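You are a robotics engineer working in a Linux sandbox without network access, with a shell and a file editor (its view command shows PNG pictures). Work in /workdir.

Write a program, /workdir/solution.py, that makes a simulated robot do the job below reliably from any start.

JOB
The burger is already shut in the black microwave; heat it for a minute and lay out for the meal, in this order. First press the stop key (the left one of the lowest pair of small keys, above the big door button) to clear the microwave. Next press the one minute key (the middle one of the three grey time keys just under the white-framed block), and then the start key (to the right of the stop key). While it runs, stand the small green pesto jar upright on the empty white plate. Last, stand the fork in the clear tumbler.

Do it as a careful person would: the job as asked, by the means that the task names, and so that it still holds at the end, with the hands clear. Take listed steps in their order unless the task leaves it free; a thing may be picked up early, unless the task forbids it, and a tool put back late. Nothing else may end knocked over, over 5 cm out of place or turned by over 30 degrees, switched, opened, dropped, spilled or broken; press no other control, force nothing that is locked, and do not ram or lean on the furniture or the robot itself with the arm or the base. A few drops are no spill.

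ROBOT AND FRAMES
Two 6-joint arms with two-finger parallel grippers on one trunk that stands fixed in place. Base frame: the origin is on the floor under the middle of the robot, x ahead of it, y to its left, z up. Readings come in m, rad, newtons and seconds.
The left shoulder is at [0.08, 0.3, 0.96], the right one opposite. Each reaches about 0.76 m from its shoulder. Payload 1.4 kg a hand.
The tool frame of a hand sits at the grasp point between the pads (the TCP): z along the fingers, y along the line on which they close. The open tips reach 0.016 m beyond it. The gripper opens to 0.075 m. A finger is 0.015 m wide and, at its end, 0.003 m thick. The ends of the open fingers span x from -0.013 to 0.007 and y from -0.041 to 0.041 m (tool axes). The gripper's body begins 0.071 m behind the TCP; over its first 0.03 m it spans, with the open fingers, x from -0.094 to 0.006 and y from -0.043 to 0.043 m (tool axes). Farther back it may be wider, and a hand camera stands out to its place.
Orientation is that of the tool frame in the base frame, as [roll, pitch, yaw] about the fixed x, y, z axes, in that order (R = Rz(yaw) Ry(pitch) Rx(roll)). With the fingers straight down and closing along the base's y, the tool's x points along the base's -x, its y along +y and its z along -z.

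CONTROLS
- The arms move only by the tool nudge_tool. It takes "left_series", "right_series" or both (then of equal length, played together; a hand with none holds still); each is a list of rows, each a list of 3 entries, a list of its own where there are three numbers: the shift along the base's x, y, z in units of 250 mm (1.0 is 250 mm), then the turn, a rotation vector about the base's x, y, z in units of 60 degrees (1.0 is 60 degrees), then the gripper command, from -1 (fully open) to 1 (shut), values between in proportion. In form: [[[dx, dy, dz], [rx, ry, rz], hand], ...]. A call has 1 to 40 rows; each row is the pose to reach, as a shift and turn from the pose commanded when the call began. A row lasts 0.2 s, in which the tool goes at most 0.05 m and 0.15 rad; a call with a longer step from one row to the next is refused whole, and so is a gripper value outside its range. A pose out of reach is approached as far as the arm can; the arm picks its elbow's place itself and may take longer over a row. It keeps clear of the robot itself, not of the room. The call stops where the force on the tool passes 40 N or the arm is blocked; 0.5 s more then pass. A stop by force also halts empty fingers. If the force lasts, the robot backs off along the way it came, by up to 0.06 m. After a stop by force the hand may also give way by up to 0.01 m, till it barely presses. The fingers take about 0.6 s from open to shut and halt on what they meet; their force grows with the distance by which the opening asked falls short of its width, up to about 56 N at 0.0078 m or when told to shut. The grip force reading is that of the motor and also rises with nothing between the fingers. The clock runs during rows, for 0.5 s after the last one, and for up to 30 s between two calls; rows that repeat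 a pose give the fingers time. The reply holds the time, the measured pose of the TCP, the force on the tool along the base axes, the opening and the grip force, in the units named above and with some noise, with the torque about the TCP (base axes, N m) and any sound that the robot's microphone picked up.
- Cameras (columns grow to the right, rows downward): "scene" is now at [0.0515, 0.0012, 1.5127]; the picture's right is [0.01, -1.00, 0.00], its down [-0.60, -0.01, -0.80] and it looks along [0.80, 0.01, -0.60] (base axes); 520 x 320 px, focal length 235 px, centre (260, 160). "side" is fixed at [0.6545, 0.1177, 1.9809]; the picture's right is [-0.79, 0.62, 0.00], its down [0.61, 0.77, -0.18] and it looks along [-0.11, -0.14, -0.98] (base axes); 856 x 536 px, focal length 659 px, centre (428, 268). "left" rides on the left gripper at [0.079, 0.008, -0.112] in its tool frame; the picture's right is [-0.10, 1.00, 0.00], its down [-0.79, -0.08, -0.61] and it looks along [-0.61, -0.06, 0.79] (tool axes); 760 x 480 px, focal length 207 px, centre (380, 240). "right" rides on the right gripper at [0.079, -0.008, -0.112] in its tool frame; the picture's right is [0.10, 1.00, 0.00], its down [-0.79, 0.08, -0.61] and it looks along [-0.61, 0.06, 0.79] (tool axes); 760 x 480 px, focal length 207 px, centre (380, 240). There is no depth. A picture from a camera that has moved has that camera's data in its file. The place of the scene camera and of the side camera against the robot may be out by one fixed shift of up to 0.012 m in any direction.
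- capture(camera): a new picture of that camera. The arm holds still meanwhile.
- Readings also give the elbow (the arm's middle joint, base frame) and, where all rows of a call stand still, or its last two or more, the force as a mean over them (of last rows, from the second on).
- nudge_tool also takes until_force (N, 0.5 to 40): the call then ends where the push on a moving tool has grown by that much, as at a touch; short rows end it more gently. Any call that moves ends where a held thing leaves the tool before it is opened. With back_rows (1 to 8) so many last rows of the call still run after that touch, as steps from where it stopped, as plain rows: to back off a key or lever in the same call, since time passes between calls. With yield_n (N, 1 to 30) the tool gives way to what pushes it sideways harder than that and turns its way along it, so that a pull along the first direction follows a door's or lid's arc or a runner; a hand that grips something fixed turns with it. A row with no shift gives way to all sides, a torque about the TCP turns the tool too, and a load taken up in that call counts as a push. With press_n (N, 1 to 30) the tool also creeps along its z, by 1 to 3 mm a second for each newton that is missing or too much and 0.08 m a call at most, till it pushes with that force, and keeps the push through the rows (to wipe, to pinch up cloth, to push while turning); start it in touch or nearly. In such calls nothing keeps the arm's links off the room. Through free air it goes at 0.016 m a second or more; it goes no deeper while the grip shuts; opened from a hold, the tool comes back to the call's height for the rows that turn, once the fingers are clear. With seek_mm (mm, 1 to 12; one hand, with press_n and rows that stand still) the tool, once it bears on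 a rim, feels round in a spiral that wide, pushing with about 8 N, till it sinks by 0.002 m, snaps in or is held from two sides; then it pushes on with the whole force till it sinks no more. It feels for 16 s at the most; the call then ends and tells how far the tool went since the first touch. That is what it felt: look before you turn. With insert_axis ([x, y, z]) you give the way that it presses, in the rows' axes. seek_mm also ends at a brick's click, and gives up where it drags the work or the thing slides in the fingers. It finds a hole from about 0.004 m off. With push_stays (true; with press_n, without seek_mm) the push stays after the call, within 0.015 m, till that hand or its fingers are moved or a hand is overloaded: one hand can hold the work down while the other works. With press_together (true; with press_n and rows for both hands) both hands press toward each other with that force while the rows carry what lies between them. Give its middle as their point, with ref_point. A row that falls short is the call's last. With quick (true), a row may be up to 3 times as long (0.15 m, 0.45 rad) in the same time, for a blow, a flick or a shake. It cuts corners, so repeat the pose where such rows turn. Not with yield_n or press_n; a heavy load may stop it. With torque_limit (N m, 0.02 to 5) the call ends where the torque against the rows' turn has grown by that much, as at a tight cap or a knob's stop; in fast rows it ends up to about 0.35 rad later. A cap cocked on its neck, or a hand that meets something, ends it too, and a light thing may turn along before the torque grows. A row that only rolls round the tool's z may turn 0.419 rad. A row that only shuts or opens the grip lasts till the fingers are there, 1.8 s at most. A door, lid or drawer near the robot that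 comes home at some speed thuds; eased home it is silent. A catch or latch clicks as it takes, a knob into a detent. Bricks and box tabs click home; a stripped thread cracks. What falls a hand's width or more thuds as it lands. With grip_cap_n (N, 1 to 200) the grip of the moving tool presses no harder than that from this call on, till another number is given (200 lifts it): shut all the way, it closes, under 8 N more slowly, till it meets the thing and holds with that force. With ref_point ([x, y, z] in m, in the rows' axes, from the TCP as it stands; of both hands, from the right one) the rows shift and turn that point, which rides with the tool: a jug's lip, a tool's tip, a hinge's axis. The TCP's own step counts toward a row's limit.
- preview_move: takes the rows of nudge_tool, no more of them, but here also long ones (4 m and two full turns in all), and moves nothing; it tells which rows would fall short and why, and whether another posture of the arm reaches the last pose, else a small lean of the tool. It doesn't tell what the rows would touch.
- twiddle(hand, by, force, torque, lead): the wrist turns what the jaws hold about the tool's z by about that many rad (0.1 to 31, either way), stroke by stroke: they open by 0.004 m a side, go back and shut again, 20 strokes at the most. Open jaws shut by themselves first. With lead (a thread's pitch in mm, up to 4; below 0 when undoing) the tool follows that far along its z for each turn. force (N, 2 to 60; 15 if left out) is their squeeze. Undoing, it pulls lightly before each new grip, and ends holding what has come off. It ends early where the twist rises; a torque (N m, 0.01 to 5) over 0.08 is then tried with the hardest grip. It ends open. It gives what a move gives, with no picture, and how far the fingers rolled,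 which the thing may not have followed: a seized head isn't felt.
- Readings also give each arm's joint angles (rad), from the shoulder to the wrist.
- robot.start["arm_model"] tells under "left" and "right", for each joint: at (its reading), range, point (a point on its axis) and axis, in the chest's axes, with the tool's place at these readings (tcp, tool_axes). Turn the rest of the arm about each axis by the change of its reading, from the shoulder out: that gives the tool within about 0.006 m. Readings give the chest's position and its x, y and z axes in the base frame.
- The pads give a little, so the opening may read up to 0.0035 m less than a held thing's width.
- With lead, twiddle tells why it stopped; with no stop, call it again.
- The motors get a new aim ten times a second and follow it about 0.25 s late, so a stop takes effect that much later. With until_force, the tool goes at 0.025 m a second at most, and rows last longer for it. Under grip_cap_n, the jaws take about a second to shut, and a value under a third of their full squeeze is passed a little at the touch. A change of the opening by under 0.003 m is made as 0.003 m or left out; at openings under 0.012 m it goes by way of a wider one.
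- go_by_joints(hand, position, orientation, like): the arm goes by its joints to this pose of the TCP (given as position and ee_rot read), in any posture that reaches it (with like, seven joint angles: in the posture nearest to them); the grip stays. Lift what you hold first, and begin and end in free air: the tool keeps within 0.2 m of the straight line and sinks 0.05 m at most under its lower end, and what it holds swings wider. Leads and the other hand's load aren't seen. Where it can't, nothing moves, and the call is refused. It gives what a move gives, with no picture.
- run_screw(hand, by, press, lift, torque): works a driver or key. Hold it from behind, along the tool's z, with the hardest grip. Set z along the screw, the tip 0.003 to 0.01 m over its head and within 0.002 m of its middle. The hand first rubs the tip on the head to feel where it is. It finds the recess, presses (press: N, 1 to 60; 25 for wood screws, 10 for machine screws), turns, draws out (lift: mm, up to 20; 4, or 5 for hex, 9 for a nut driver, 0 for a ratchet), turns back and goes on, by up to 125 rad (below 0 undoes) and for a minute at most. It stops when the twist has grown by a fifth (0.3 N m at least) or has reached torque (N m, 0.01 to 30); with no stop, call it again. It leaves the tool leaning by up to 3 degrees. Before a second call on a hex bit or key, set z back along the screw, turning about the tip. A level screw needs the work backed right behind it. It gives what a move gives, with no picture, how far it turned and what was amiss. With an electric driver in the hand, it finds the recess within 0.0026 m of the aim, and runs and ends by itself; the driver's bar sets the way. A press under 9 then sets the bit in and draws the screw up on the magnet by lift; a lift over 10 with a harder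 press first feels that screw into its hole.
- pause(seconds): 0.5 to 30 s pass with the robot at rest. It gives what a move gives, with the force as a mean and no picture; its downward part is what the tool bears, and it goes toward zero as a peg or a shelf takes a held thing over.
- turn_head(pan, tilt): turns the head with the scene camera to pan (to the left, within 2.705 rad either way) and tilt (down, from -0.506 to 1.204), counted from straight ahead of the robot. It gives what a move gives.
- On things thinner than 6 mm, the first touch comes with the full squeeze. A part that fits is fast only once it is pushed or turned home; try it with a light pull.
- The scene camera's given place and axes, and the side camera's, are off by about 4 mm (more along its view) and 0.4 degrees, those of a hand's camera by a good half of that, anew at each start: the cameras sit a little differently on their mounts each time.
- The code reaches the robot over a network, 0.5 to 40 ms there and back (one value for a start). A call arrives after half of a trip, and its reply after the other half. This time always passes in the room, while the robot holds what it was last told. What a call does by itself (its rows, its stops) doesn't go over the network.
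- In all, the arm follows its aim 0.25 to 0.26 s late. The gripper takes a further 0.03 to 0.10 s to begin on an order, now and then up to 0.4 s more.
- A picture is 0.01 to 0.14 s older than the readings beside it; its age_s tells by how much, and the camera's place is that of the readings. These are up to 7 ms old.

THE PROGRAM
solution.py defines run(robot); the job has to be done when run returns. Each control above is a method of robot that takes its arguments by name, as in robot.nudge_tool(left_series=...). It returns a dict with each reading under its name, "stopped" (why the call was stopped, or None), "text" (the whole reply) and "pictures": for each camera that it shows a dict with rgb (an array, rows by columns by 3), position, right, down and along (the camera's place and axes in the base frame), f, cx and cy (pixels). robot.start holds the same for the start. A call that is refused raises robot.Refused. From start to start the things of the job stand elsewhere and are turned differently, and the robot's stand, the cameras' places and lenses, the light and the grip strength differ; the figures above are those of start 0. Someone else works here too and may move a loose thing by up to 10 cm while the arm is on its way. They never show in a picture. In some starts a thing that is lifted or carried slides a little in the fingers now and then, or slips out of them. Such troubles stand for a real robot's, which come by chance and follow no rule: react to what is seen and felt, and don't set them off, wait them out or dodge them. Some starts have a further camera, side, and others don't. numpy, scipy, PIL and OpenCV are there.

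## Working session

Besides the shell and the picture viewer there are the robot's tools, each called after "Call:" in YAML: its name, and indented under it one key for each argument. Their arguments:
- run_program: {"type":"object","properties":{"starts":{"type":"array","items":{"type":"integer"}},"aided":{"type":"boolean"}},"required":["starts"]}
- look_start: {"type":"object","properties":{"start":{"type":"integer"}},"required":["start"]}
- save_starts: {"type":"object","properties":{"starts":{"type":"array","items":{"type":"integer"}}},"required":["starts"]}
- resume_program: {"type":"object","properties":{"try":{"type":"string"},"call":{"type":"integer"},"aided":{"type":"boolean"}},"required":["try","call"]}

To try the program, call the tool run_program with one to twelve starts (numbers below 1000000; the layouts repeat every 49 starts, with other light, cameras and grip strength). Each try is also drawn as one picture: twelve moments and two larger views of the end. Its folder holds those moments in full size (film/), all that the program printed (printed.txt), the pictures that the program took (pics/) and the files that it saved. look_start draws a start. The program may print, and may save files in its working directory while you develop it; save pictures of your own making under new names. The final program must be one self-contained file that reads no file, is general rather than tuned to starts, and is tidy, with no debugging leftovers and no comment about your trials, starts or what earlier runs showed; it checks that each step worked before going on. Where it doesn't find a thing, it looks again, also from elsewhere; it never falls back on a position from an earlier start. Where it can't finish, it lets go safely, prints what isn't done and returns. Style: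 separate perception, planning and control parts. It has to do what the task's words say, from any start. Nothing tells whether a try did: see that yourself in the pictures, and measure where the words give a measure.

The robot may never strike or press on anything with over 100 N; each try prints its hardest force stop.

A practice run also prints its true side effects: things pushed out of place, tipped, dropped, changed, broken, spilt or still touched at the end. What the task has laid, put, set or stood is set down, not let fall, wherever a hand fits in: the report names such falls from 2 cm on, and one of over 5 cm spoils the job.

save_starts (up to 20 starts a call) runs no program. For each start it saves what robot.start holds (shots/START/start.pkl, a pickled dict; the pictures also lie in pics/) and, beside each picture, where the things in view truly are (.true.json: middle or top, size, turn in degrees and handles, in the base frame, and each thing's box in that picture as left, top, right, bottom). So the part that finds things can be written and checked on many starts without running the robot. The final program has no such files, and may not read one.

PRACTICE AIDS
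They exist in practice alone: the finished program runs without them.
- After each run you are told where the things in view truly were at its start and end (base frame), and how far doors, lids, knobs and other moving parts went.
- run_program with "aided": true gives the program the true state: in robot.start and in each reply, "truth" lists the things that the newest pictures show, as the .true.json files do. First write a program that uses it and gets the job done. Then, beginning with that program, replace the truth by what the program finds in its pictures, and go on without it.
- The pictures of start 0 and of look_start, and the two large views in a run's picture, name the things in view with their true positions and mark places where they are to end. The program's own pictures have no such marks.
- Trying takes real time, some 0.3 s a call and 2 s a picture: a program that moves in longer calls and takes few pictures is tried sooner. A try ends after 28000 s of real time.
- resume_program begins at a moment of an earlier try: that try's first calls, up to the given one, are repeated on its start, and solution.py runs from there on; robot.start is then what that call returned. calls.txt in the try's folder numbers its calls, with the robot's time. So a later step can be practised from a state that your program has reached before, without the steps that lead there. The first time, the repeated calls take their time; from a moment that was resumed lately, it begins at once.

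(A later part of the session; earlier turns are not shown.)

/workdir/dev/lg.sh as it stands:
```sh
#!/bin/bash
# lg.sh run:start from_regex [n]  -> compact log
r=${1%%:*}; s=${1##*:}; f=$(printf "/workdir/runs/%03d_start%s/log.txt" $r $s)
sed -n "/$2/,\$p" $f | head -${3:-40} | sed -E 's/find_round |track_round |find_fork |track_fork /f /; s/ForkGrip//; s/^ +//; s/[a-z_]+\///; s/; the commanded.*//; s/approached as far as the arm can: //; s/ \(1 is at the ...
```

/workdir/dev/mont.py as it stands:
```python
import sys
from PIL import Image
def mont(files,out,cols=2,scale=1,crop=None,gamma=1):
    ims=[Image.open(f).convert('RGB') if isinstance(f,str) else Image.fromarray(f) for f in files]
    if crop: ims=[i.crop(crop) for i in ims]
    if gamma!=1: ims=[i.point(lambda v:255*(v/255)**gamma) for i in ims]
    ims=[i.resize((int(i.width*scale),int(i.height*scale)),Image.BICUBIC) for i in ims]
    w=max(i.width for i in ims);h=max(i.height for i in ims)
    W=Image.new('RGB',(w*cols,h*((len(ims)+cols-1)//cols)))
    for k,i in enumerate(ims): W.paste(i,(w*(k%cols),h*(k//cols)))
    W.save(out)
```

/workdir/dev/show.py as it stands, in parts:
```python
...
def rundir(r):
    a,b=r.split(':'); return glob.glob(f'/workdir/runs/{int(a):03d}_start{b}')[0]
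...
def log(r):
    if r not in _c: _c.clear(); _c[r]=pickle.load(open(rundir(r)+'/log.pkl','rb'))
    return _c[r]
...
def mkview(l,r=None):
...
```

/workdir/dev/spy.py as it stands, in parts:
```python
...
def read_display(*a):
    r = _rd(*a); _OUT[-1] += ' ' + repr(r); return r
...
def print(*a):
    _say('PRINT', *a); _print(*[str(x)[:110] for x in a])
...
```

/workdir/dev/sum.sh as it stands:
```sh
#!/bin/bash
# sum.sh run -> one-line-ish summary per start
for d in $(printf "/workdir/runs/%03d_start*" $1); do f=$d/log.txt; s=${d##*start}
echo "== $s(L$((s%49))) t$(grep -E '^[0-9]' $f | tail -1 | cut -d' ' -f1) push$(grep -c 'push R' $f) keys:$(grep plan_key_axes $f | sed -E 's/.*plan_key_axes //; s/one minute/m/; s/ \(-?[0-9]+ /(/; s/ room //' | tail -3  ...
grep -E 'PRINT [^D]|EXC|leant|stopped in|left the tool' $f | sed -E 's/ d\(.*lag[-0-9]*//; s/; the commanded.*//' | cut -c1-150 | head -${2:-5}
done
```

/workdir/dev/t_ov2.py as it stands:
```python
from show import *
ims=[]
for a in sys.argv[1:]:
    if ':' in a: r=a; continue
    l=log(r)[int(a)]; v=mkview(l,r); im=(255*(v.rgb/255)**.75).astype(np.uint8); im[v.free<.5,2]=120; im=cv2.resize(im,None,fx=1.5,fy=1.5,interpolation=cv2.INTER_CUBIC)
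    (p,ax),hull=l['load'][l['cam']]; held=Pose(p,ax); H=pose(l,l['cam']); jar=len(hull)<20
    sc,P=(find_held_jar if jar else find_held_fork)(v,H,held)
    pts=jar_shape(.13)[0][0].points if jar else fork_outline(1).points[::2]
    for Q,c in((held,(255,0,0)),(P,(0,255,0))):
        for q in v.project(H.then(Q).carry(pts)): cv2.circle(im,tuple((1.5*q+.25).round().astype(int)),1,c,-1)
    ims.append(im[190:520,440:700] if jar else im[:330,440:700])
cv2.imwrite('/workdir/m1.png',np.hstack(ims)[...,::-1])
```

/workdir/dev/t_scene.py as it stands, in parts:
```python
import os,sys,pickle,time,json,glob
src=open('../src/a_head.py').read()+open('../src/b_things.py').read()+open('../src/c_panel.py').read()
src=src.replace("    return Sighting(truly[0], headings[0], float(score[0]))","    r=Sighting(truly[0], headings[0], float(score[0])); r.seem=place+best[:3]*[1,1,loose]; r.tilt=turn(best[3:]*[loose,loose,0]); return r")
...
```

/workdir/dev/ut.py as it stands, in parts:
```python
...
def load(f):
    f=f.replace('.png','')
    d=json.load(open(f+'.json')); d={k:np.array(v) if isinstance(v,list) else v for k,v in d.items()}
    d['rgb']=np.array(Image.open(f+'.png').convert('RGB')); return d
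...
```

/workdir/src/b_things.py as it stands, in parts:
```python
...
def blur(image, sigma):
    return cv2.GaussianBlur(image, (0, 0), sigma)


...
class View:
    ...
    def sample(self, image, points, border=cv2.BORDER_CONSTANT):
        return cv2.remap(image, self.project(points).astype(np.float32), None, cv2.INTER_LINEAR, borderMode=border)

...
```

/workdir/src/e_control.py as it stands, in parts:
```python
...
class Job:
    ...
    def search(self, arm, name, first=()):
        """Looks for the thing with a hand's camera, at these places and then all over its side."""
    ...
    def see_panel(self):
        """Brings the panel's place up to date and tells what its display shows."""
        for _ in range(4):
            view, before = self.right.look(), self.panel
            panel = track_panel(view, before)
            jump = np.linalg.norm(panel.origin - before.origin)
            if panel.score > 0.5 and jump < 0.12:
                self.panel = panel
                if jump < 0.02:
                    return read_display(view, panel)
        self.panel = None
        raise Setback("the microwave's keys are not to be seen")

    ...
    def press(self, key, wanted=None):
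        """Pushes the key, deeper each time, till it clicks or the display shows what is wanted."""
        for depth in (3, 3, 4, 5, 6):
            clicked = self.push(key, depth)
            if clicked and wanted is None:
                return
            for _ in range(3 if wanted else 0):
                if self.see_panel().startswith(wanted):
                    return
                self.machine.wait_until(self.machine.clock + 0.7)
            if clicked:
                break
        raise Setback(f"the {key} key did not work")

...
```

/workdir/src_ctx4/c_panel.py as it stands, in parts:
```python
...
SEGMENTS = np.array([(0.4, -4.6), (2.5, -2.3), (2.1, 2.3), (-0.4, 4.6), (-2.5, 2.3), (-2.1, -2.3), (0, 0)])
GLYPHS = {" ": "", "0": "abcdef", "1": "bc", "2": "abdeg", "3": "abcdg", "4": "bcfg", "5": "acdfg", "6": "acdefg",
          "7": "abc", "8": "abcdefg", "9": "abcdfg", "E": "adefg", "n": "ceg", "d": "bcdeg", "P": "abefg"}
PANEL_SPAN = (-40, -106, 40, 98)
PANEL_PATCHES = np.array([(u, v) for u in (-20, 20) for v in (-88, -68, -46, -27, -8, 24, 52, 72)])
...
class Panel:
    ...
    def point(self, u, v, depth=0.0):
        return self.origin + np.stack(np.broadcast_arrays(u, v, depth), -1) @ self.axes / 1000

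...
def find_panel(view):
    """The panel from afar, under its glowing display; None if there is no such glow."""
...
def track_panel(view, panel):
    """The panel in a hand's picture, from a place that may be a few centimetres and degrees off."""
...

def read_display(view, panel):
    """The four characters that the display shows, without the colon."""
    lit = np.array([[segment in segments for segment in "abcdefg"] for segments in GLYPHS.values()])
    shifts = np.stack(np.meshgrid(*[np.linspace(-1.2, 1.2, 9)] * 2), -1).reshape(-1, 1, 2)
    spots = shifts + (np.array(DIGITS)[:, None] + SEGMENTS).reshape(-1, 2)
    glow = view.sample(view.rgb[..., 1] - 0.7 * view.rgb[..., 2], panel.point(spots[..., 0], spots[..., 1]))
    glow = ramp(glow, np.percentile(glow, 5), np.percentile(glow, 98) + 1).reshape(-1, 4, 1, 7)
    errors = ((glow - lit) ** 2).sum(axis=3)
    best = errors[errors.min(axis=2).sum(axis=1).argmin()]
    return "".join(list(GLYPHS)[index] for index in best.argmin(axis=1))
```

Call:
run_program:
  starts: [159,165,175,180,183,184,194,195]
  aided: true

```text
start 159: the program ran to its end; ended at 152 s after 162 calls; force stops 0; side effects: none; picture: runs/014_start159/film.png
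truly, at the start (base frame, m): stop key middle [0.804, -0.289, 0.976], slid to -0.0 (shut 0.0, open 0.001); one min key middle [0.798, -0.309, 1.046], slid to -0.0 (shut 0.0, open 0.001); start key middle [0.793, -0.327, 0.977], slid to -0.0 (shut 0.0, open 0.001); green pesto jar middle [0.589, -0.247, 0.943], turned 98.0 degrees; side plate middle [0.547, 0.031, 0.91], turned -19.0 degrees; fork middle [0.501, 0.301, 0.911], turned 81.0 degrees; tumbler middle [0.603, 0.234, 0.946], turned 92.0 degrees; lid middle [0.589, -0.247, 0.983], turned 98.0 degrees; top drawer middle [0.592, 0.467, 0.779], slid to 0.0 (shut 0.0, open 0.475); second drawer middle [0.592, 0.467, 0.635], slid to 0.0 (shut 0.0, open 0.475); right cupboard door middle [0.394, -0.135, 0.51], turned to 0.0 degrees (shut 0.0, open 108.0); pasta bag middle [0.714, -0.409, 0.962], turned -180.0 degrees
truly, at the end (base frame, m): stop key middle [0.804, -0.289, 0.976], slid to -0.0 (shut 0.0, open 0.001); one min key middle [0.798, -0.309, 1.046], slid to -0.0 (shut 0.0, open 0.001); start key middle [0.793, -0.327, 0.977], slid to -0.0 (shut 0.0, open 0.001); green pesto jar middle [0.513, 0.006, 0.949], turned 140.0 degrees; side plate middle [0.547, 0.031, 0.91], turned -19.0 degrees; fork middle [0.633, 0.226, 0.99], turned 169.0 degrees; tumbler middle [0.603, 0.234, 0.946], turned 93.0 degrees
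truly, parts that move: stop key slides from 0 (shut) to 1 (open) mm: -0 at the start, -0 to -0 on the way, -0 at the end; one min key slides from 0 (shut) to 1 (open) mm: -0 at the start, -0 to -0 on the way, -0 at the end; start key slides from 0 (shut) to 1 (open) mm: -0 at the start, -0 to -0 on the way, -0 at the end; top drawer slides from 0 (shut) to 475 (open) mm: 0 at the start, 0 to 0 on the way, 0 at the end; second drawer slides from 0 (shut) to 475 (open) mm: 0 at the start, 0 to 0 on the way, 0 at the end; right cupboard door turns from 0 (shut) to 108 (open) degrees: 0 at the start, 0 to 0 on the way, 0 at the end; thaw by weight key slides from 0 (shut) to 1 (open) mm: -0 at the start, -0 to -0 on the way, -0 at the end; pizza key slides from 0 (shut) to 1 (open) mm: -0 at the start, -0 to -0 on the way, -0 at the end
Done.

start 165: the program ran to its end; ended at 175 s after 195 calls; force stops 0; side effects: none; picture: runs/014_start165/film.png
truly, at the start (base frame, m): stop key middle [0.804, -0.389, 0.976], slid to -0.0 (shut 0.0, open 0.001); one min key middle [0.798, -0.409, 1.046], slid to -0.0 (shut 0.0, open 0.001); start key middle [0.793, -0.427, 0.977], slid to -0.0 (shut 0.0, open 0.001); green pesto jar middle [0.599, -0.292, 0.943], turned -55.0 degrees; side plate middle [0.452, -0.055, 0.91], turned 4.0 degrees; fork middle [0.465, 0.192, 0.911], turned 112.0 degrees; tumbler middle [0.59, 0.11, 0.946], turned -90.0 degrees; lid middle [0.599, -0.292, 0.983], turned -55.0 degrees; top drawer middle [0.592, 0.367, 0.779], slid to 0.0 (shut 0.0, open 0.475); second drawer middle [0.592, 0.367, 0.635], slid to 0.0 (shut 0.0, open 0.475); right cupboard door middle [0.394, -0.235, 0.51], turned to 0.0 degrees (shut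 0.0, open 108.0)
truly, at the end (base frame, m): stop key middle [0.804, -0.389, 0.976], slid to -0.0 (shut 0.0, open 0.001); one min key middle [0.798, -0.409, 1.046], slid to -0.0 (shut 0.0, open 0.001); start key middle [0.793, -0.427, 0.977], slid to -0.0 (shut 0.0, open 0.001); green pesto jar middle [0.599, -0.292, 0.943], turned -55.0 degrees; side plate middle [0.452, -0.055, 0.91], turned 4.0 degrees; fork middle [0.465, 0.192, 0.911], turned 112.0 degrees; tumbler middle [0.59, 0.11, 0.946], turned -90.0 degrees; lid middle [0.599, -0.292, 0.983], turned -55.0 degrees
truly, parts that move: stop key slides from 0 (shut) to 1 (open) mm: -0 at the start, -0 to -0 on the way, -0 at the end; one min key slides from 0 (shut) to 1 (open) mm: -0 at the start, -0 to -0 on the way, -0 at the end; start key slides from 0 (shut) to 1 (open) mm: -0 at the start, -0 to -0 on the way, -0 at the end; top drawer slides from 0 (shut) to 475 (open) mm: 0 at the start, 0 to 0 on the way, 0 at the end; second drawer slides from 0 (shut) to 475 (open) mm: 0 at the start, 0 to 0 on the way, 0 at the end; right cupboard door turns from 0 (shut) to 108 (open) degrees: 0 at the start, 0 to 0 on the way, 0 at the end; pizza key slides from 0 (shut) to 1 (open) mm: -0 at the start, -0 to -0 on the way, -0 at the end; thaw by weight key slides from 0 (shut) to 1 (open) mm: -0 at the start, -0 to -0 on the way, -0 at the end
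Setback: the one minute key did not work.
Setback: the one minute key did not work.
Setback: the one minute key did not work.
Setback: the one minute key did not work.
Setback: the one minute key did not work.
Not done: starting the microwave, standing the jar on the plate, standing the fork in the tumbler, waiting for

start 175: the program ran to its end; ended at 147 s after 158 calls; force stops 0; side effects: none; picture: runs/014_start175/film.png
truly, at the start (base frame, m): stop key middle [0.804, -0.289, 0.976], slid to -0.0 (shut 0.0, open 0.001); one min key middle [0.798, -0.309, 1.046], slid to -0.0 (shut 0.0, open 0.001); start key middle [0.793, -0.327, 0.977], slid to -0.0 (shut 0.0, open 0.001); green pesto jar middle [0.592, -0.2, 0.943], turned -131.0 degrees; side plate middle [0.466, -0.002, 0.91], turned -179.0 degrees; fork middle [0.464, 0.356, 0.911], turned 152.0 degrees; tumbler middle [0.543, 0.164, 0.946], turned -110.0 degrees; lid middle [0.592, -0.2, 0.983], turned -131.0 degrees; top drawer middle [0.592, 0.467, 0.779], slid to 0.0 (shut 0.0, open 0.475); second drawer middle [0.592, 0.467, 0.635], slid to 0.0 (shut 0.0, open 0.475); right cupboard door middle [0.394, -0.135, 0.51], turned to 0.0 degrees (shut 0.0, open 108.0); pasta bag middle [0.714, -0.409, 0.962], turned -180.0 degrees
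truly, at the end (base frame, m): stop key middle [0.804, -0.289, 0.976], slid to -0.0 (shut 0.0, open 0.001); one min key middle [0.798, -0.309, 1.046], slid to -0.0 (shut 0.0, open 0.001); start key middle [0.793, -0.327, 0.977], slid to -0.0 (shut 0.0, open 0.001); green pesto jar middle [0.469, 0.001, 0.949], turned -103.0 degrees; side plate middle [0.466, -0.002, 0.91], turned -179.0 degrees; fork middle [0.575, 0.157, 0.991], turned 169.0 degrees; tumbler middle [0.545, 0.165, 0.946], turned -111.0 degrees; lid middle [0.469, 0.001, 0.989], turned -103.0 degrees
truly, parts that move: stop key slides from 0 (shut) to 1 (open) mm: -0 at the start, -0 to -0 on the way, -0 at the end; one min key slides from 0 (shut) to 1 (open) mm: -0 at the start, -0 to -0 on the way, -0 at the end; start key slides from 0 (shut) to 1 (open) mm: -0 at the start, -0 to -0 on the way, -0 at the end; top drawer slides from 0 (shut) to 475 (open) mm: 0 at the start, 0 to 0 on the way, 0 at the end; second drawer slides from 0 (shut) to 475 (open) mm: 0 at the start, 0 to 0 on the way, 0 at the end; right cupboard door turns from 0 (shut) to 108 (open) degrees: 0 at the start, 0 to 0 on the way, 0 at the end; thaw by weight key slides from 0 (shut) to 1 (open) mm: -0 at the start, -0 to -0 on the way, -0 at the end; pizza key slides from 0 (shut) to 1 (open) mm: -0 at the start, -0 to -0 on the way, -0 at the end
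Done.

start 180: the program ran to its end; ended at 207 s after 230 calls; force stops 0; side effects: none; picture: runs/014_start180/film.png
truly, at the start (base frame, m): stop key middle [0.754, -0.389, 0.976], slid to -0.0 (shut 0.0, open 0.001); one min key middle [0.748, -0.409, 1.046], slid to -0.0 (shut 0.0, open 0.001); start key middle [0.743, -0.427, 0.977], slid to -0.0 (shut 0.0, open 0.001); green pesto jar middle [0.554, -0.357, 0.943], turned -111.0 degrees; side plate middle [0.517, -0.12, 0.91], turned 122.0 degrees; fork middle [0.361, 0.217, 0.911], turned 104.0 degrees; tumbler middle [0.553, 0.182, 0.946], turned 22.0 degrees; lid middle [0.554, -0.357, 0.983], turned -111.0 degrees; top drawer middle [0.542, 0.367, 0.779], slid to 0.0 (shut 0.0, open 0.475); microwave wall switch middle [0.666, -0.539, 1.046], turned to 10.0 degrees (shut -10.0, open 10.0); pasta bag middle [0.664, -0.509, 0.962], turned -180.0 degrees; cheese slice middle [0.645, 0.54, 0.909]; cheese saucer middle [0.645, 0.54, 0.91], turned -90.0 degrees
truly, at the end (base frame, m): stop key middle [0.754, -0.389, 0.976], slid to -0.0 (shut 0.0, open 0.001); one min key middle [0.748, -0.409, 1.046], slid to -0.0 (shut 0.0, open 0.001); start key middle [0.743, -0.427, 0.977], slid to -0.0 (shut 0.0, open 0.001); green pesto jar middle [0.507, -0.478, 0.943], turned -125.0 degrees; side plate middle [0.517, -0.12, 0.91], turned 122.0 degrees; fork middle [0.361, 0.217, 0.911], turned 104.0 degrees; tumbler middle [0.553, 0.182, 0.946], turned 22.0 degrees; lid middle [0.507, -0.478, 0.983], turned -125.0 degrees; microwave wall switch middle [0.666, -0.539, 1.046], turned to 10.0 degrees (shut -10.0, open 10.0)
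truly, parts that move: stop key slides from 0 (shut) to 1 (open) mm: -0 at the start, -0 to -0 on the way, -0 at the end; one min key slides from 0 (shut) to 1 (open) mm: -0 at the start, -0 to -0 on the way, -0 at the end; start key slides from 0 (shut) to 1 (open) mm: -0 at the start, -0 to -0 on the way, -0 at the end; top drawer slides from 0 (shut) to 475 (open) mm: 0 at the start, 0 to 0 on the way, 0 at the end; microwave wall switch turns from -10 (shut) to 10 (open) degrees: 10 at the start, 10 to 10 on the way, 10 at the end; pizza key slides from 0 (shut) to 1 (open) mm: -0 at the start, -0 to -0 on the way, -0 at the end; baked potato key slides from 0 (shut) to 1 (open) mm: -0 at the start, -0 to -0 on the way, -0 at the end; thaw by weight key slides from 0 (shut) to 1 (open) mm: -0 at the start, -0 to -0 on the way, -0 at the end
Setback: the one minute key did not work.
Setback: the arm is held up on its way to the keys.
Setback: the one minute key did not work.
Setback: the one minute key did not work.
Setback: the one minute key did not work.
Not done: starting the microwave, standing the jar on the plate, standing the fork in the tumbler, waiting for

start 183: the program ran to its end; ended at 136 s after 144 calls; force stops 0; side effects: none; picture: runs/014_start183/film.png
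truly, at the start (base frame, m): stop key middle [0.804, -0.289, 0.976], slid to -0.0 (shut 0.0, open 0.001); one min key middle [0.798, -0.309, 1.046], slid to -0.0 (shut 0.0, open 0.001); start key middle [0.793, -0.327, 0.977], slid to -0.0 (shut 0.0, open 0.001); green pesto jar middle [0.59, -0.265, 0.943], turned -171.0 degrees; side plate middle [0.472, 0.023, 0.91], turned 5.0 degrees; fork middle [0.426, 0.257, 0.911], turned 152.0 degrees; tumbler middle [0.591, 0.223, 0.946], turned -177.0 degrees; lid middle [0.59, -0.265, 0.983], turned -171.0 degrees; top drawer middle [0.592, 0.467, 0.779], slid to 0.0 (shut 0.0, open 0.475); second drawer middle [0.592, 0.467, 0.635], slid to 0.0 (shut 0.0, open 0.475); right cupboard door middle [0.394, -0.135, 0.51], turned to 0.0 degrees (shut 0.0, open 108.0); pasta bag middle [0.714, -0.409, 0.962], turned -180.0 degrees
truly, at the end (base frame, m): stop key middle [0.804, -0.289, 0.976], slid to -0.0 (shut 0.0, open 0.001); one min key middle [0.798, -0.309, 1.046], slid to -0.0 (shut 0.0, open 0.001); start key middle [0.793, -0.327, 0.977], slid to -0.0 (shut 0.0, open 0.001); green pesto jar middle [0.467, 0.024, 0.949], turned -148.0 degrees; side plate middle [0.472, 0.023, 0.91], turned 5.0 degrees; fork middle [0.618, 0.222, 0.99], turned -176.0 degrees; tumbler middle [0.587, 0.219, 0.946], turned -176.0 degrees; lid middle [0.467, 0.024, 0.989], turned -148.0 degrees
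truly, parts that move: stop key slides from 0 (shut) to 1 (open) mm: -0 at the start, -0 to -0 on the way, -0 at the end; one min key slides from 0 (shut) to 1 (open) mm: -0 at the start, -0 to -0 on the way, -0 at the end; start key slides from 0 (shut) to 1 (open) mm: -0 at the start, -0 to -0 on the way, -0 at the end; top drawer slides from 0 (shut) to 475 (open) mm: 0 at the start, 0 to 0 on the way, 0 at the end; second drawer slides from 0 (shut) to 475 (open) mm: 0 at the start, 0 to 0 on the way, 0 at the end; right cupboard door turns from 0 (shut) to 108 (open) degrees: 0 at the start, 0 to 0 on the way, 0 at the end; thaw by weight key slides from 0 (shut) to 1 (open) mm: -0 at the start, -0 to -0 on the way, -0 at the end; pizza key slides from 0 (shut) to 1 (open) mm: -0 at the start, -0 to -0 on the way, -0 at the end
Setback: a move was cut short: stopped in row 2 (right hand): the held thing left the tool; the commanded pose
Done.

start 184: the program ran to its end; ended at 150 s after 153 calls; force stops 0; side effects: none; picture: runs/014_start184/film.png
truly, at the start (base frame, m): green pesto jar middle [0.599, -0.202, 0.943], turned -119.0 degrees; side plate middle [0.486, 0.021, 0.91], turned 15.0 degrees; fork middle [0.487, 0.282, 0.911], turned 111.0 degrees; tumbler middle [0.608, 0.281, 0.946], turned -53.0 degrees; lid middle [0.599, -0.202, 0.983], turned -119.0 degrees; top drawer middle [0.592, 0.467, 0.779], slid to 0.0 (shut 0.0, open 0.475); second drawer middle [0.592, 0.467, 0.635], slid to 0.0 (shut 0.0, open 0.475); right cupboard door middle [0.394, -0.135, 0.51], turned to 0.0 degrees (shut 0.0, open 108.0); pasta bag middle [0.714, -0.409, 0.962], turned -180.0 degrees
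truly, at the end (base frame, m): stop key middle [0.804, -0.289, 0.976], slid to -0.0 (shut 0.0, open 0.001); one min key middle [0.798, -0.309, 1.046], slid to -0.0 (shut 0.0, open 0.001); green pesto jar middle [0.479, 0.02, 0.949], turned -93.0 degrees; side plate middle [0.486, 0.021, 0.91], turned 15.0 degrees; fork middle [0.638, 0.278, 0.988], turned -6.0 degrees; tumbler middle [0.608, 0.281, 0.946], turned -53.0 degrees
truly, parts that move: top drawer slides from 0 (shut) to 475 (open) mm: 0 at the start, 0 to 0 on the way, 0 at the end; second drawer slides from 0 (shut) to 475 (open) mm: 0 at the start, 0 to 0 on the way, 0 at the end; right cupboard door turns from 0 (shut) to 108 (open) degrees: 0 at the start, 0 to 0 on the way, 0 at the end; stop key slides from 0 (shut) to 1 (open) mm: -0 at the start, -0 to -0 on the way, -0 at the end; one min key slides from 0 (shut) to 1 (open) mm: -0 at the start, -0 to -0 on the way, -0 at the end; start key slides from 0 (shut) to 1 (open) mm: -0 at the start, -0 to -0 on the way, -0 at the end; thaw by weight key slides from 0 (shut) to 1 (open) mm: -0 at the start, -0 to -0 on the way, -0 at the end; pizza key slides from 0 (shut) to 1 (open) mm: -0 at the start, -0 to -0 on the way, -0 at the end
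Done.

start 194: the program ran to its end; ended at 110 s after 118 calls; force stops 0; side effects: none; picture: runs/014_start194/film.png
truly, at the start (base frame, m): stop key middle [0.804, -0.289, 0.976], slid to -0.0 (shut 0.0, open 0.001); one min key middle [0.798, -0.309, 1.046], slid to -0.0 (shut 0.0, open 0.001); start key middle [0.793, -0.327, 0.977], slid to -0.0 (shut 0.0, open 0.001); green pesto jar middle [0.585, -0.225, 0.943], turned -135.0 degrees; side plate middle [0.48, 0.013, 0.91], turned 11.0 degrees; fork middle [0.516, 0.315, 0.911], turned -15.0 degrees; tumbler middle [0.531, 0.209, 0.946], turned 106.0 degrees; lid middle [0.585, -0.225, 0.983], turned -135.0 degrees; top drawer middle [0.592, 0.467, 0.779], slid to 0.0 (shut 0.0, open 0.475); second drawer middle [0.592, 0.467, 0.635], slid to 0.0 (shut 0.0, open 0.475); right cupboard door middle [0.394, -0.135, 0.51], turned to 0.0 degrees (shut 0.0, open 108.0); pasta bag middle [0.714, -0.409, 0.962], turned -180.0 degrees
truly, at the end (base frame, m): stop key middle [0.804, -0.289, 0.976], slid to -0.0 (shut 0.0, open 0.001); one min key middle [0.798, -0.309, 1.046], slid to -0.0 (shut 0.0, open 0.001); start key middle [0.793, -0.327, 0.977], slid to -0.0 (shut 0.0, open 0.001); green pesto jar middle [0.475, -0.001, 0.949], turned -101.0 degrees; side plate middle [0.48, 0.013, 0.91], turned 11.0 degrees; fork middle [0.561, 0.207, 0.989], turned -12.0 degrees; tumbler middle [0.531, 0.209, 0.946], turned 106.0 degrees; lid middle [0.475, -0.001, 0.989], turned -101.0 degrees; microwave wall switch middle [0.716, -0.439, 1.046], turned to 10.0 degrees (shut -10.0, open 10.0)
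truly, parts that move: stop key slides from 0 (shut) to 1 (open) mm: -0 at the start, -0 to -0 on the way, -0 at the end; one min key slides from 0 (shut) to 1 (open) mm: -0 at the start, -0 to -0 on the way, -0 at the end; start key slides from 0 (shut) to 1 (open) mm: -0 at the start, -0 to -0 on the way, -0 at the end; top drawer slides from 0 (shut) to 475 (open) mm: 0 at the start, 0 to 0 on the way, 0 at the end; second drawer slides from 0 (shut) to 475 (open) mm: 0 at the start, 0 to 0 on the way, 0 at the end; right cupboard door turns from 0 (shut) to 108 (open) degrees: 0 at the start, 0 to 0 on the way, 0 at the end; microwave wall switch turns from -10 (shut) to 10 (open) degrees: 10 at the start, 10 to 10 on the way, 10 at the end; pizza key slides from 0 (shut) to 1 (open) mm: -0 at the start, -0 to -0 on the way, -0 at the end
Done.

start 195: the program ran to its end; ended at 123 s after 127 calls; force stops 0; side effects: none; picture: runs/014_start195/film.png
truly, at the start (base frame, m): stop key middle [0.804, -0.289, 0.976], slid to -0.0 (shut 0.0, open 0.001); one min key middle [0.798, -0.309, 1.046], slid to -0.0 (shut 0.0, open 0.001); start key middle [0.793, -0.327, 0.977], slid to -0.0 (shut 0.0, open 0.001); green pesto jar middle [0.522, -0.018, 0.943], turned -82.0 degrees; side plate middle [0.601, 0.141, 0.91], turned 90.0 degrees; fork middle [0.388, 0.246, 0.911], turned 114.0 degrees; tumbler middle [0.592, 0.302, 0.946], turned -86.0 degrees; lid middle [0.522, -0.018, 0.983], turned -82.0 degrees; top drawer middle [0.592, 0.467, 0.779], slid to 0.0 (shut 0.0, open 0.475); right cupboard door middle [0.394, -0.135, 0.51], turned to 0.0 degrees (shut 0.0, open 108.0); pasta bag middle [0.714, -0.409, 0.962], turned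 -180.0 degrees; second drawer middle [0.592, 0.467, 0.635], slid to 0.0 (shut 0.0, open 0.475)
truly, at the end (base frame, m): stop key middle [0.804, -0.289, 0.976], slid to -0.0 (shut 0.0, open 0.001); one min key middle [0.798, -0.309, 1.046], slid to -0.0 (shut 0.0, open 0.001); start key middle [0.793, -0.327, 0.977], slid to -0.0 (shut 0.0, open 0.001); green pesto jar middle [0.603, 0.142, 0.949], turned -63.0 degrees; side plate middle [0.601, 0.141, 0.91], turned 90.0 degrees; fork middle [0.623, 0.3, 0.99], turned 177.0 degrees; tumbler middle [0.592, 0.302, 0.946], turned -86.0 degrees
truly, parts that move: stop key slides from 0 (shut) to 1 (open) mm: -0 at the start, -0 to -0 on the way, -0 at the end; one min key slides from 0 (shut) to 1 (open) mm: -0 at the start, -0 to -0 on the way, -0 at the end; start key slides from 0 (shut) to 1 (open) mm: -0 at the start, -0 to -0 on the way, -0 at the end; top drawer slides from 0 (shut) to 475 (open) mm: 0 at the start, 0 to 0 on the way, 0 at the end; right cupboard door turns from 0 (shut) to 108 (open) degrees: 0 at the start, 0 to 0 on the way, 0 at the end; second drawer slides from 0 (shut) to 475 (open) mm: 0 at the start, 0 to 0 on the way, 0 at the end; pizza key slides from 0 (shut) to 1 (open) mm: -0 at the start, -0 to -0 on the way, -0 at the end; thaw by weight key slides from 0 (shut) to 1 (open) mm: -0 at the start, -0 to -0 on the way, -0 at the end
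Done.
```

```bash
cd /workdir; dev/sum.sh 14 1; grep -o "track_panel.*" runs/014_start165/log.txt | sed 's/track_panel //' | head -16 | tr '\n' ';'; echo;  grep -o "track_panel.*" runs/014_start180/log.txt | sed 's/track_panel //' | head -18 | tr '\n' ';'
```

```text
== 159(L12) t152.2 push15 keys:stop(6 91)75 m(9 91)68 start(8 90)43  spare (573 -397 900) bare 0.85 (True,0,-5) stand 0.77
== 165(L18) t175.2 push70 keys:stop(15 98)27 stop(18 98)26 m(6 98)57    stand
PRINT Setback: the one minute key did not work.
== 175(L28) t147.4 push15 keys:stop(7 92)64 m(9 91)64 start(8 91)29  spare (542 -390 900) bare 0.90 (True,10,0) stand 0.69
== 180(L33) t207.0 push73 keys:stop(5 96)77 stop(6 96)67 m(6 97)61  spare (506 -483 900) bare 0.90  stand
PRINT Setback: the one minute key did not work.
== 183(L36) t135.7 push15 keys:stop(13 58)23 m(8 93)26 start(20 73)19  spare (536 -391 900) bare 0.89 (True,15,0) stand 0.80
26.7 carry_jar/steer R n2 in(63 44 24) tilt0/p36 stopped in row 2 (right hand): the held thing left the tool
== 184(L37) t150.4 push16 keys:stop(8 91)51 m(10 91)88 start(9 91)79  spare (609 -93 900) bare 0.79 (False,0,0) stand 0.68
== 194(L47) t110.5 push15 keys:stop(8 63)26 m(6 98)46 start(14 98)23   (False,15,10) stand 0.78
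== 195(L48) t123.3 push15 keys:stop(5 92)142 m(6 92)169 start(6 92)174   (True,0,0) stand 0.70
0.91 tip(24.0 -33.4 -138.1);0.90 tip(23.9 -34.4 -137.7) '1756';0.84 tip(-23.6 59.7 -23.7) '1756';0.77 tip(-26.9 63.1 -10.6) '1796';0.79 tip(-23.2 68.4 -5.1) '1756';0.79 tip(-22.1 69.4 -2.5) '1756';0.93 tip(3.5 -5.8 -31.8) '1756';0.94 tip(0.5 -1.9 -15.4) '1756';0.93 tip(-0.9 -2.5 -8.5) '1756';0.94 tip(-0.6 -1.9 -4.0) '1756';0.96 tip(5.2 -3.0 -25.6) ' 188';0.96 tip(5.1 -3.1 -25.5) ' 188';0.96 tip(5.2 -3.0 -25.6) ' 188';0.92 tip(21.1 -53.7 -141.9) ' 188';0.87 tip(-26.9 57.2 -21.4) ' 188';0.85 tip(-28.6 65.9 -11.7) ' 188';
0.91 tip(20.4 -30.9 -128.6);0.91 tip(21.4 -30.7 -128.4) '1756';0.80 tip(-24.9 61.2 -25.8) '1798';0.72 tip(-24.9 64.6 -12.4) '1798';0.66 tip(-19.8 68.0 -5.2) '1798';0.63 tip(-20.5 67.5 -2.6) '1798';0.93 tip(-0.4 -3.9 -29.7) '1756';0.93 tip(0.5 -3.6 -15.0) '1756';0.93 tip(-0.3 -0.2 -7.5) '1756';0.93 tip(-0.1 -2.5 -3.3) '1756';0.96 tip(4.7 -7.5 -23.6) ' 188';0.96 tip(4.6 -7.5 -23.6) ' 188';0.95 tip(4.7 -7.5 -23.7) ' 188';0.92 tip(21.7 -52.0 -141.7) ' 188';0.70 tip(-26.6 59.7 -26.4) ' 188';0.79 tip(-23.7 64.4 -11.4) ' 188';0.69 tip(-21.5 68.0 -4.8) ' 188';0.66 tip(-21.7 67.6 -2.2) ' 188';
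```

```bash
cd /workdir/dev; cat > t_disp.py <<'E'
from show import *
import re,os
def panels(r):
    """(view, panel, logged text) for the panel looks of a try"""
    L=log(r); T=open(rundir(r)+'/log.txt').read(); pan=None
    for i,l in enumerate(L):
        if l['cam']=='scene' and 'face_panel' in l['tag']+'face_panel'*(i==4) or l['cam']=='scene' and pan is None: pan=find_panel(mkview(l)) or pan
        m=re.search(r'#%d track_panel .*?(\'....\')?\n'%i,T)
        if m and pan is not None:
            v=mkview(l,r); p=track_panel(v,pan)
            if p.score>.5:
                pan=p; yield i,v,p,m.group(1)
if __name__=='__main__':
    out=[]
    for r in sys.argv[1:]:
        seen={}
        for i,v,p,t in panels(r):
            u,w=np.meshgrid(np.arange(-22,22,.2),np.arange(-93,-74,.2)); im=v.sample(v.rgb,p.point(u,w))
            out.append(dict(r=r,i=i,t=t,im=im,d=float(np.linalg.norm(p.point(0,-84)-v.position))))
            if i>32: break
    f='/workdir/dev/disp.pkl'; old=pickle.load(open(f,'rb')) if os.path.exists(f) else []
    pickle.dump(old+out,open(f,'wb'))
E
rm -f disp.pkl; OMP_NUM_THREADS=1 python t_disp.py 14:165 14:180 14:159 14:175 14:183 14:184 14:194 14:195 13:98 13:99 13:100 13:110 13:124 13:131 13:134 13:145
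python - <<'E'
import pickle,numpy as np,cv2
D=pickle.load(open('/workdir/dev/disp.pkl','rb')); ims=[]
for r in dict.fromkeys(d['r'] for d in D):
    x=[d for d in D if d['r']==r and d['t'] and d['t'][1]==' ']
    if not x: continue
    for d in (x[0],x[-1]):
        im=d['im'].astype(np.uint8)[::1,::1].copy(); cv2.putText(im,r+d['t'],(0,10),0,.35,(255,255,255)); ims.append(im)
ims=ims[:20]
cv2.imwrite('/workdir/m1.png',np.vstack([np.hstack(ims[k:k+4]) for k in range(0,len(ims)//4*4,4)])[...,::-1]); print(len(D))
E
```

```text
300
```

View /workdir/m1.png

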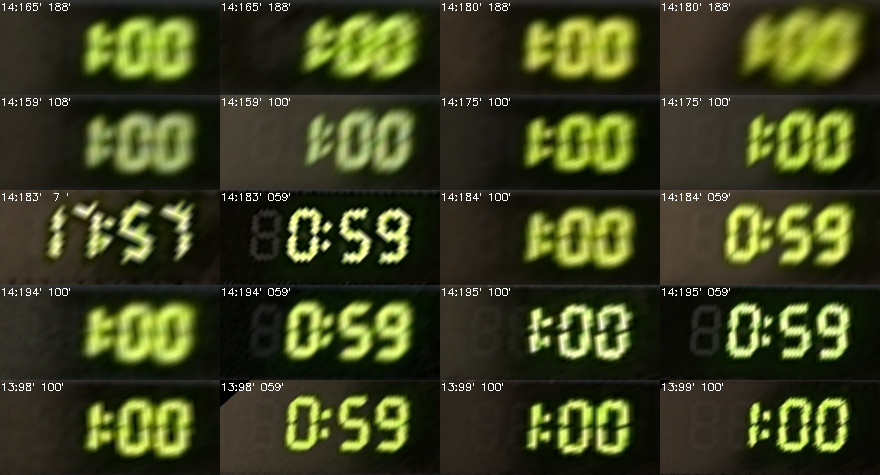

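```bash
cd /workdir; python - <<'E'
p='src/c_panel.py'; s=open(p).read()
i=s.index('GLYPHS = '); j=s.index('PANEL_SPAN')
s=s[:i]+'''GLYPHS = {" ": "", "0": "abcdef", "1": "bc", "2": "abdeg", "3": "abcdg", "4": "bcfg", "5": "acdfg", "6": "acdefg",
          "7": "abc", "9": "abcdfg"}    # no 8: a blurred 0 looks like one
'''+s[j:]
s=s.replace('''def read_display(view, panel):
    """The four characters that the display shows, without the colon."""''','''def read_minutes(view, panel):
    """The two characters that the display shows before its colon."""''')
s=s.replace("for index in best.argmin(axis=1))","for index in best.argmin(axis=1)[:2])")
open(p,'w').write(s)
p='src/e_control.py'; s=open(p).read()
s=s.replace('read_display','read_minutes').replace('self.see_panel().startswith(wanted)','self.see_panel() == wanted').replace('" 100"','" 1"').replace('" 05"','" 0"').replace("tells what its display shows","tells the minutes on its display").replace("the display shows what is wanted","the display shows the wanted minutes")
open(p,'w').write(s)
E
sed -i 's/read_display/read_minutes/g' dev/spy.py
cd dev; cat > t_disp2.py <<'E'
from t_disp import *
for r in sys.argv[1:]:
    o=[];ob=[]
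    for i,v,p,t in panels(r):
        o.append(read_minutes(v,p)); v.rgb=blur(v.rgb,.9); ob.append(read_minutes(v,p))
        if i>28: break
    import itertools
    f=lambda o:' '.join('%s*%d'%(k.replace(' ','_'),len(list(g))) for k,g in itertools.groupby(o))
    print(r,f(o),' || ',f(ob))
E
OMP_NUM_THREADS=1 python t_disp2.py 14:165 14:180 14:159 14:175 14:183 14:184 14:194 14:195 13:98 13:100 13:110 13:124 13:131; cd ..; dev/lg.sh 14:159 'plate 0.9. .54' 0; grep -n "stand_jar\|place_jar" runs/014_start159/log.txt | head -1; dev/lg.sh 14:159 "' 059'" 60 | sed -n '8,36p' | cut -c1-110
```

```text
14:165 17*10 _1*8 17*4  ||  17*10 _1*8 17*4
14:180 17*10 _1*8 17*4  ||  17*10 _1*8 17*4
14:159 17*11 _1*1  ||  17*3 19*1 17*7 _1*1
14:175 17*11  ||  17*11
14:183 17*3 __*2 17*5 _1*5  ||  17*10 _1*5
14:184 17*11 _1*2  ||  17*11 _1*2
14:194 17*10 _1*5 _0*1  ||  17*10 _1*5 _0*1
14:195 17*9 _1*5 _0*1  ||  17*9 _1*5 _0*1
13:98 17*9 _1*5 _0*1  ||  17*9 _1*5 _0*1
13:100 17*10 _1*5 _0*1  ||  17*10 _1*5 _0*1
13:110 17*9 _1*5 _0*1  ||  17*9 _1*5 _0*1
13:124 17*10 _1*5 _0*1  ||  17*10 _1*5 _0*1
13:131 17*10 _1*5 _0*1  ||  17*10 _1*5 _0*1
128:104.4 place_jar/set_jar_down R n5 d(-71.5 -48.8 132.8) p(462.1 -26.8 1114.3) F(1 0 1) w75 lag5
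#38 f right sto jar 0.59 (562 -392 896) err(-3 0)
77 steer R n3 d(42 -10 -30) p(568 -383 941) F(-9 5 0) w74 lag4
TRUE green pesto jar (567 -388 943) y 98 tilt 0 [0.9, 0.986]
77 steer R n1 d(-0 -9 -3) p(571 -384 939) F(-7 7 2) w74 lag6
78 steer R n1 d(-2 -9 -1) p(570 -384 939) F(-7 10 2) w74 lag8
79 set_fingers R n2 d(0 0 0) p(570 -390 939) F(-5 6 3) w59 lag8
#39 f scene e plate 0.96 (559 22 900) err(12 -9)
#40 find_held_jar 0.43 by(3 6 2) rot(0 -1 -0)
81 steer R n3 d(0 0 41) p(558 -388 945) F(-3 5 -7) w58 lag-28 in(3 3 -3) tilt6/p41
#41 find_held_jar 0.48 by(6 8 0) rot(-2 -6 2)
83 steer R n3 d(0 0 35) p(547 -386 957) F(-4 5 -9) w58 lag-51 in(4 4 -2) tilt11/p46
#42 find_held_jar 0.55 by(5 2 2) rot(-0 -4 -0)
84 steer R n2 d(0 0 22) p(547 -385 975) F(-4 6 -10) w58 lag-56 in(3 4 -2) tilt12/p47
#43 find_held_jar 0.53 by(1 1 3) rot(0 -1 -0)
86 steer R n3 d(2 59 0) p(558 -357 1006) F(6 -2 -1) w58 lag-26 in(3 -1 -3) tilt6/p42
#44 find_held_jar 0.48 by(0 1 2) rot(0 1 -1)
87 steer R n3 d(0 55 -3) p(561 -303 1004) F(-1 -1 -4) w58 lag-24 in(3 -1 -3) tilt6/p42
#45 find_held_jar 0.46 by(-1 3 2) rot(-0 2 1)
88 steer R n3 d(0 55 -3) p(558 -250 1002) F(4 -0 -1) w58 lag-22 in(3 1 -3) tilt6/p42
#46 find_held_jar 0.47 by(-2 1 3) rot(1 3 -1)
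90 steer R n3 d(0 55 -4) p(559 -192 1000) F(-7 -4 -6) w58 lag-20 in(4 0 -4) tilt6/p43
#47 find_held_jar 0.48 by(-3 1 3) rot(1 3 -1)
91 steer R n3 d(1 55 -4) p(562 -139 993) F(-6 -3 -5) w58 lag-22 in(4 -0 -4) tilt7/p43
#48 find_held_jar 0.51 by(1 1 2) rot(1 -1 -1)
93 steer R n3 d(0 56 -4) p(564 -84 989) F(-9 -4 -7) w58 lag-22 in(4 -1 -3) tilt8/p44
#49 find_held_jar 0.52 by(8 0 3) rot(-0 -7 1)
94 steer R n3 d(-0 56 -4) p(563 -28 984) F(-9 -6 -7) w58 lag-23 in(4 0 -3) tilt9/p45
#50 find_held_jar 0.52 by(14 1 -1) rot(0 -8 0)
95 steer R n1 d(-8 22 -1) p(555 -6 987) F(-11 -7 -8) w58 lag-19 in(5 -0 -2) tilt13/p50
```

```bash
cd /workdir; dev/lg.sh 14:159 "#50 find_held" 16 | tail -14 | cut -c1-110; for s in 159 175 183 184 194 195; do echo $s $(grep -o 'find_held_jar.*' runs/014_start$s/log.txt | sed -E 's/find_held_jar //; s/ by\(\S+ \S+ (\S+)\) rot\((\S+) (\S+) .*/:\1/' | tr '\n' ' '); done; cd dev; OMP_NUM_THREADS=1 python t_ov2.py 14:159 40 45 50 14:175 42 14:184 45
```

```text
#51 find_held_jar 0.62 by(0 -2 -1) rot(3 2 -2)
97 steer R n2 d(-8 23 -5) p(549 17 989) F(-2 -1 -3) w58 lag-11 in(2 0 -1) tilt16/p53
#52 find_held_jar 0.61 by(5 -1 -1) rot(2 -3 -2)
#53 f right e plate 0.98 (548 32 904) err(1 1)
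98 steer R n2 d(-23 1 -15) p(530 17 962) F(11 6 1) w58 lag-22 in(11 0 3) tilt18/p53
99 lower R n1 d(0 0 -6) p(527 17 957) F(9 6 0) w58 lag-21 in(5 -0 -1) tilt18/p54
100 lower R n1 d(0 0 -6) p(528 18 955) F(8 4 1) w58 lag-17 in(5 0 -2) tilt17/p54
100 lower R n1 d(0 0 -6) p(528 18 955) F(8 4 1) w58 lag-11 in(6 -1 -1) tilt16/p53
101 set_down R n2 d(0 0 10) p(525 17 960) F(-7 -6 -6) w58 lag-17 in(5 0 -1) tilt17/p54
102 set_fingers R n2 d(0 0 0) p(530 20 970) F(-1 -2 -1) w75 lag-7
TRUE green pesto jar (513 6 949) y 140 tilt 0 [0.906, 0.992]
104 set_jar_down R n5 d(-71 -48 132) p(462 -26 1114) F(1 0 1) w75 lag5
#54 f right sto jar 0.81 (522 14 903) err(9 8)
#54 f right e plate 0.99 (546 29 903) err(-1 -2)
159 0.52:-2 0.54:-4 0.52:-2 0.51:-2 0.50:-2 0.52:-2 0.43:2 0.48:0 0.55:2 0.53:3 0.48:2 0.46:2 0.47:3 0.48:3 0.51:2 0.52:3 0.52:-1 0.62:-1 0.61:-1
175 0.70:3 0.73:3 0.70:4 0.71:4 0.69:4 0.69:4 0.72:4 0.72:3 0.68:3 0.70:3 0.70:2 0.72:3 0.70:2 0.68:3 0.68:4 0.66:2 0.72:3
183 0.66:1 0.66:1 0.61:1 0.64:-1 0.64:-9 0.57:1 0.58:0 0.61:-1 0.55:-0 0.65:-0 0.67:1 0.72:2
184 0.66:-0 0.68:-0 0.66:-1 0.64:1 0.65:1 0.61:1 0.66:2 0.69:1 0.71:2 0.71:2 0.72:2 0.71:1
194 0.66:-0 0.76:-12 0.70:-12 0.72:-0 0.74:1 0.76:1 0.73:1 0.76:1 0.78:1
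195 0.65:0 0.70:3 0.68:3 0.69:2 0.70:2 0.70:2 0.67:4 0.66:5 0.66:4 0.64:2
```

View /workdir/m1.png

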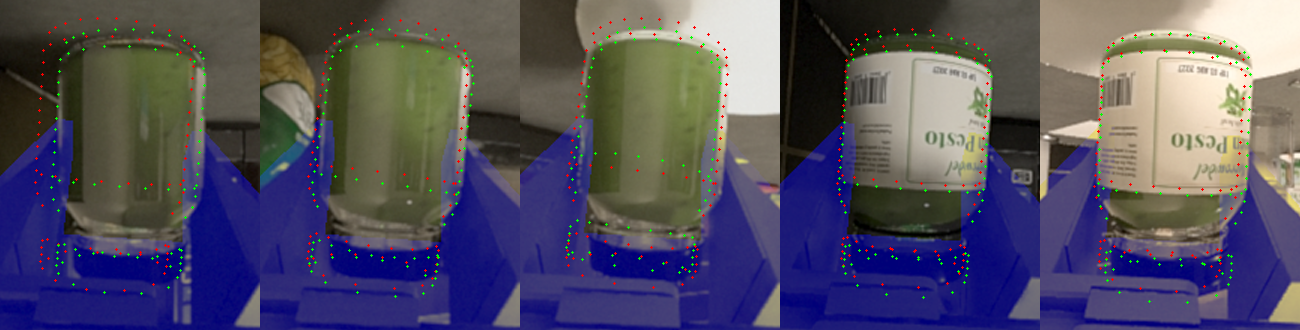

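```bash
cd /workdir; dev/lg.sh 14:183 "plan_spare" 60 | grep -E "carry|steer|held_jar|TRUE|PRINT|set_f" | sed -n '5,22p' | sed -E 's/ F\([^)]*\)//' | cut -c1-100; echo;  dev/lg.sh 14:194 "find_held_jar" 8 | sed -E 's/ F\([^)]*\)//' | cut -c1-100; grep -h "place_fork\|check_fork\|find_held_fork" runs/014_start194/log.txt runs/014_start183/log.txt| grep -o "in(.*\|by(.*" | tr '\n' ';'
```

```text
21 set_fingers R n2 d(0 0 0) p(601 -261 942) w58 lag2
#12 find_held_jar 0.66 by(-1 -0 1) rot(1 1 -2)
23 steer R n3 d(0 0 41) p(592 -262 956) w58 lag-25 in(8 -2 -9) tilt5/p41
#13 find_held_jar 0.66 by(-1 -1 1) rot(1 1 -2)
24 steer R n2 d(0 0 26) p(593 -262 974) w58 lag-34 in(8 -2 -8) tilt6/p42
#14 find_held_jar 0.61 by(-2 -0 1) rot(1 1 -2)
26 steer R n2 d(-16 -42 3) p(588 -301 1007) w0 lag-4 in(63 44 24) tilt0/p36 stopped in row 2 (right 
PRINT Setback: a move was cut short: stopped in row 2 (right hand): the held thing left the tool
27 set_fingers R n2 d(0 0 0) p(588 -301 1007) w0 lag0
28 steer R n3 d(-48 0 35) p(543 -299 1043) w0 lag0

#27 find_held_jar 0.66 by(-2 1 -0) rot(-1 -3 1)
46 steer R n3 d(0 0 41) p(587 -222 972) w59 lag-23 in(32 -3 6) tilt2/p40
#28 find_held_jar 0.76 by(0 3 -12) rot(-2 -2 2)
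47 steer R n3 d(0 0 36) p(587 -221 1005) w47 lag-27 in(40 -3 6) tilt3/p40
#29 find_held_jar 0.70 by(-9 -3 -12) rot(2 1 -3)
49 steer R n2 d(0 0 15) p(588 -221 1022) w47 lag-25 in(39 -4 6) tilt3/p40
#30 find_held_jar 0.72 by(-1 -0 -0) rot(0 -0 -1)
50 steer R n3 d(-17 49 -0) p(572 -173 1017) w47 lag-30 in(40 -5 6) tilt4/p41
in(9 1 6) tilt28/p46;by(-0 1 2) rot(-2 -1 -0);in(9 -0 6) tilt60/p12;by(1 1 -1) rot(-2 -0 -0);in(10 1 7) tilt60/p13;in(10 1 7) tilt58/p14;in(10 -0 7) tilt61/p11;in(32 -4 -8) tilt28/p46;by(1 1 3) rot(-1 -0 -1);in(26 -4 -10) tilt73/p0;by(1 0 1) rot(-0 0 -0);in(26 -6 -11) tilt73/p1;in(27 -5 -10) tilt74/p-0;in(26 -4 -10) tilt75/p-1;
```

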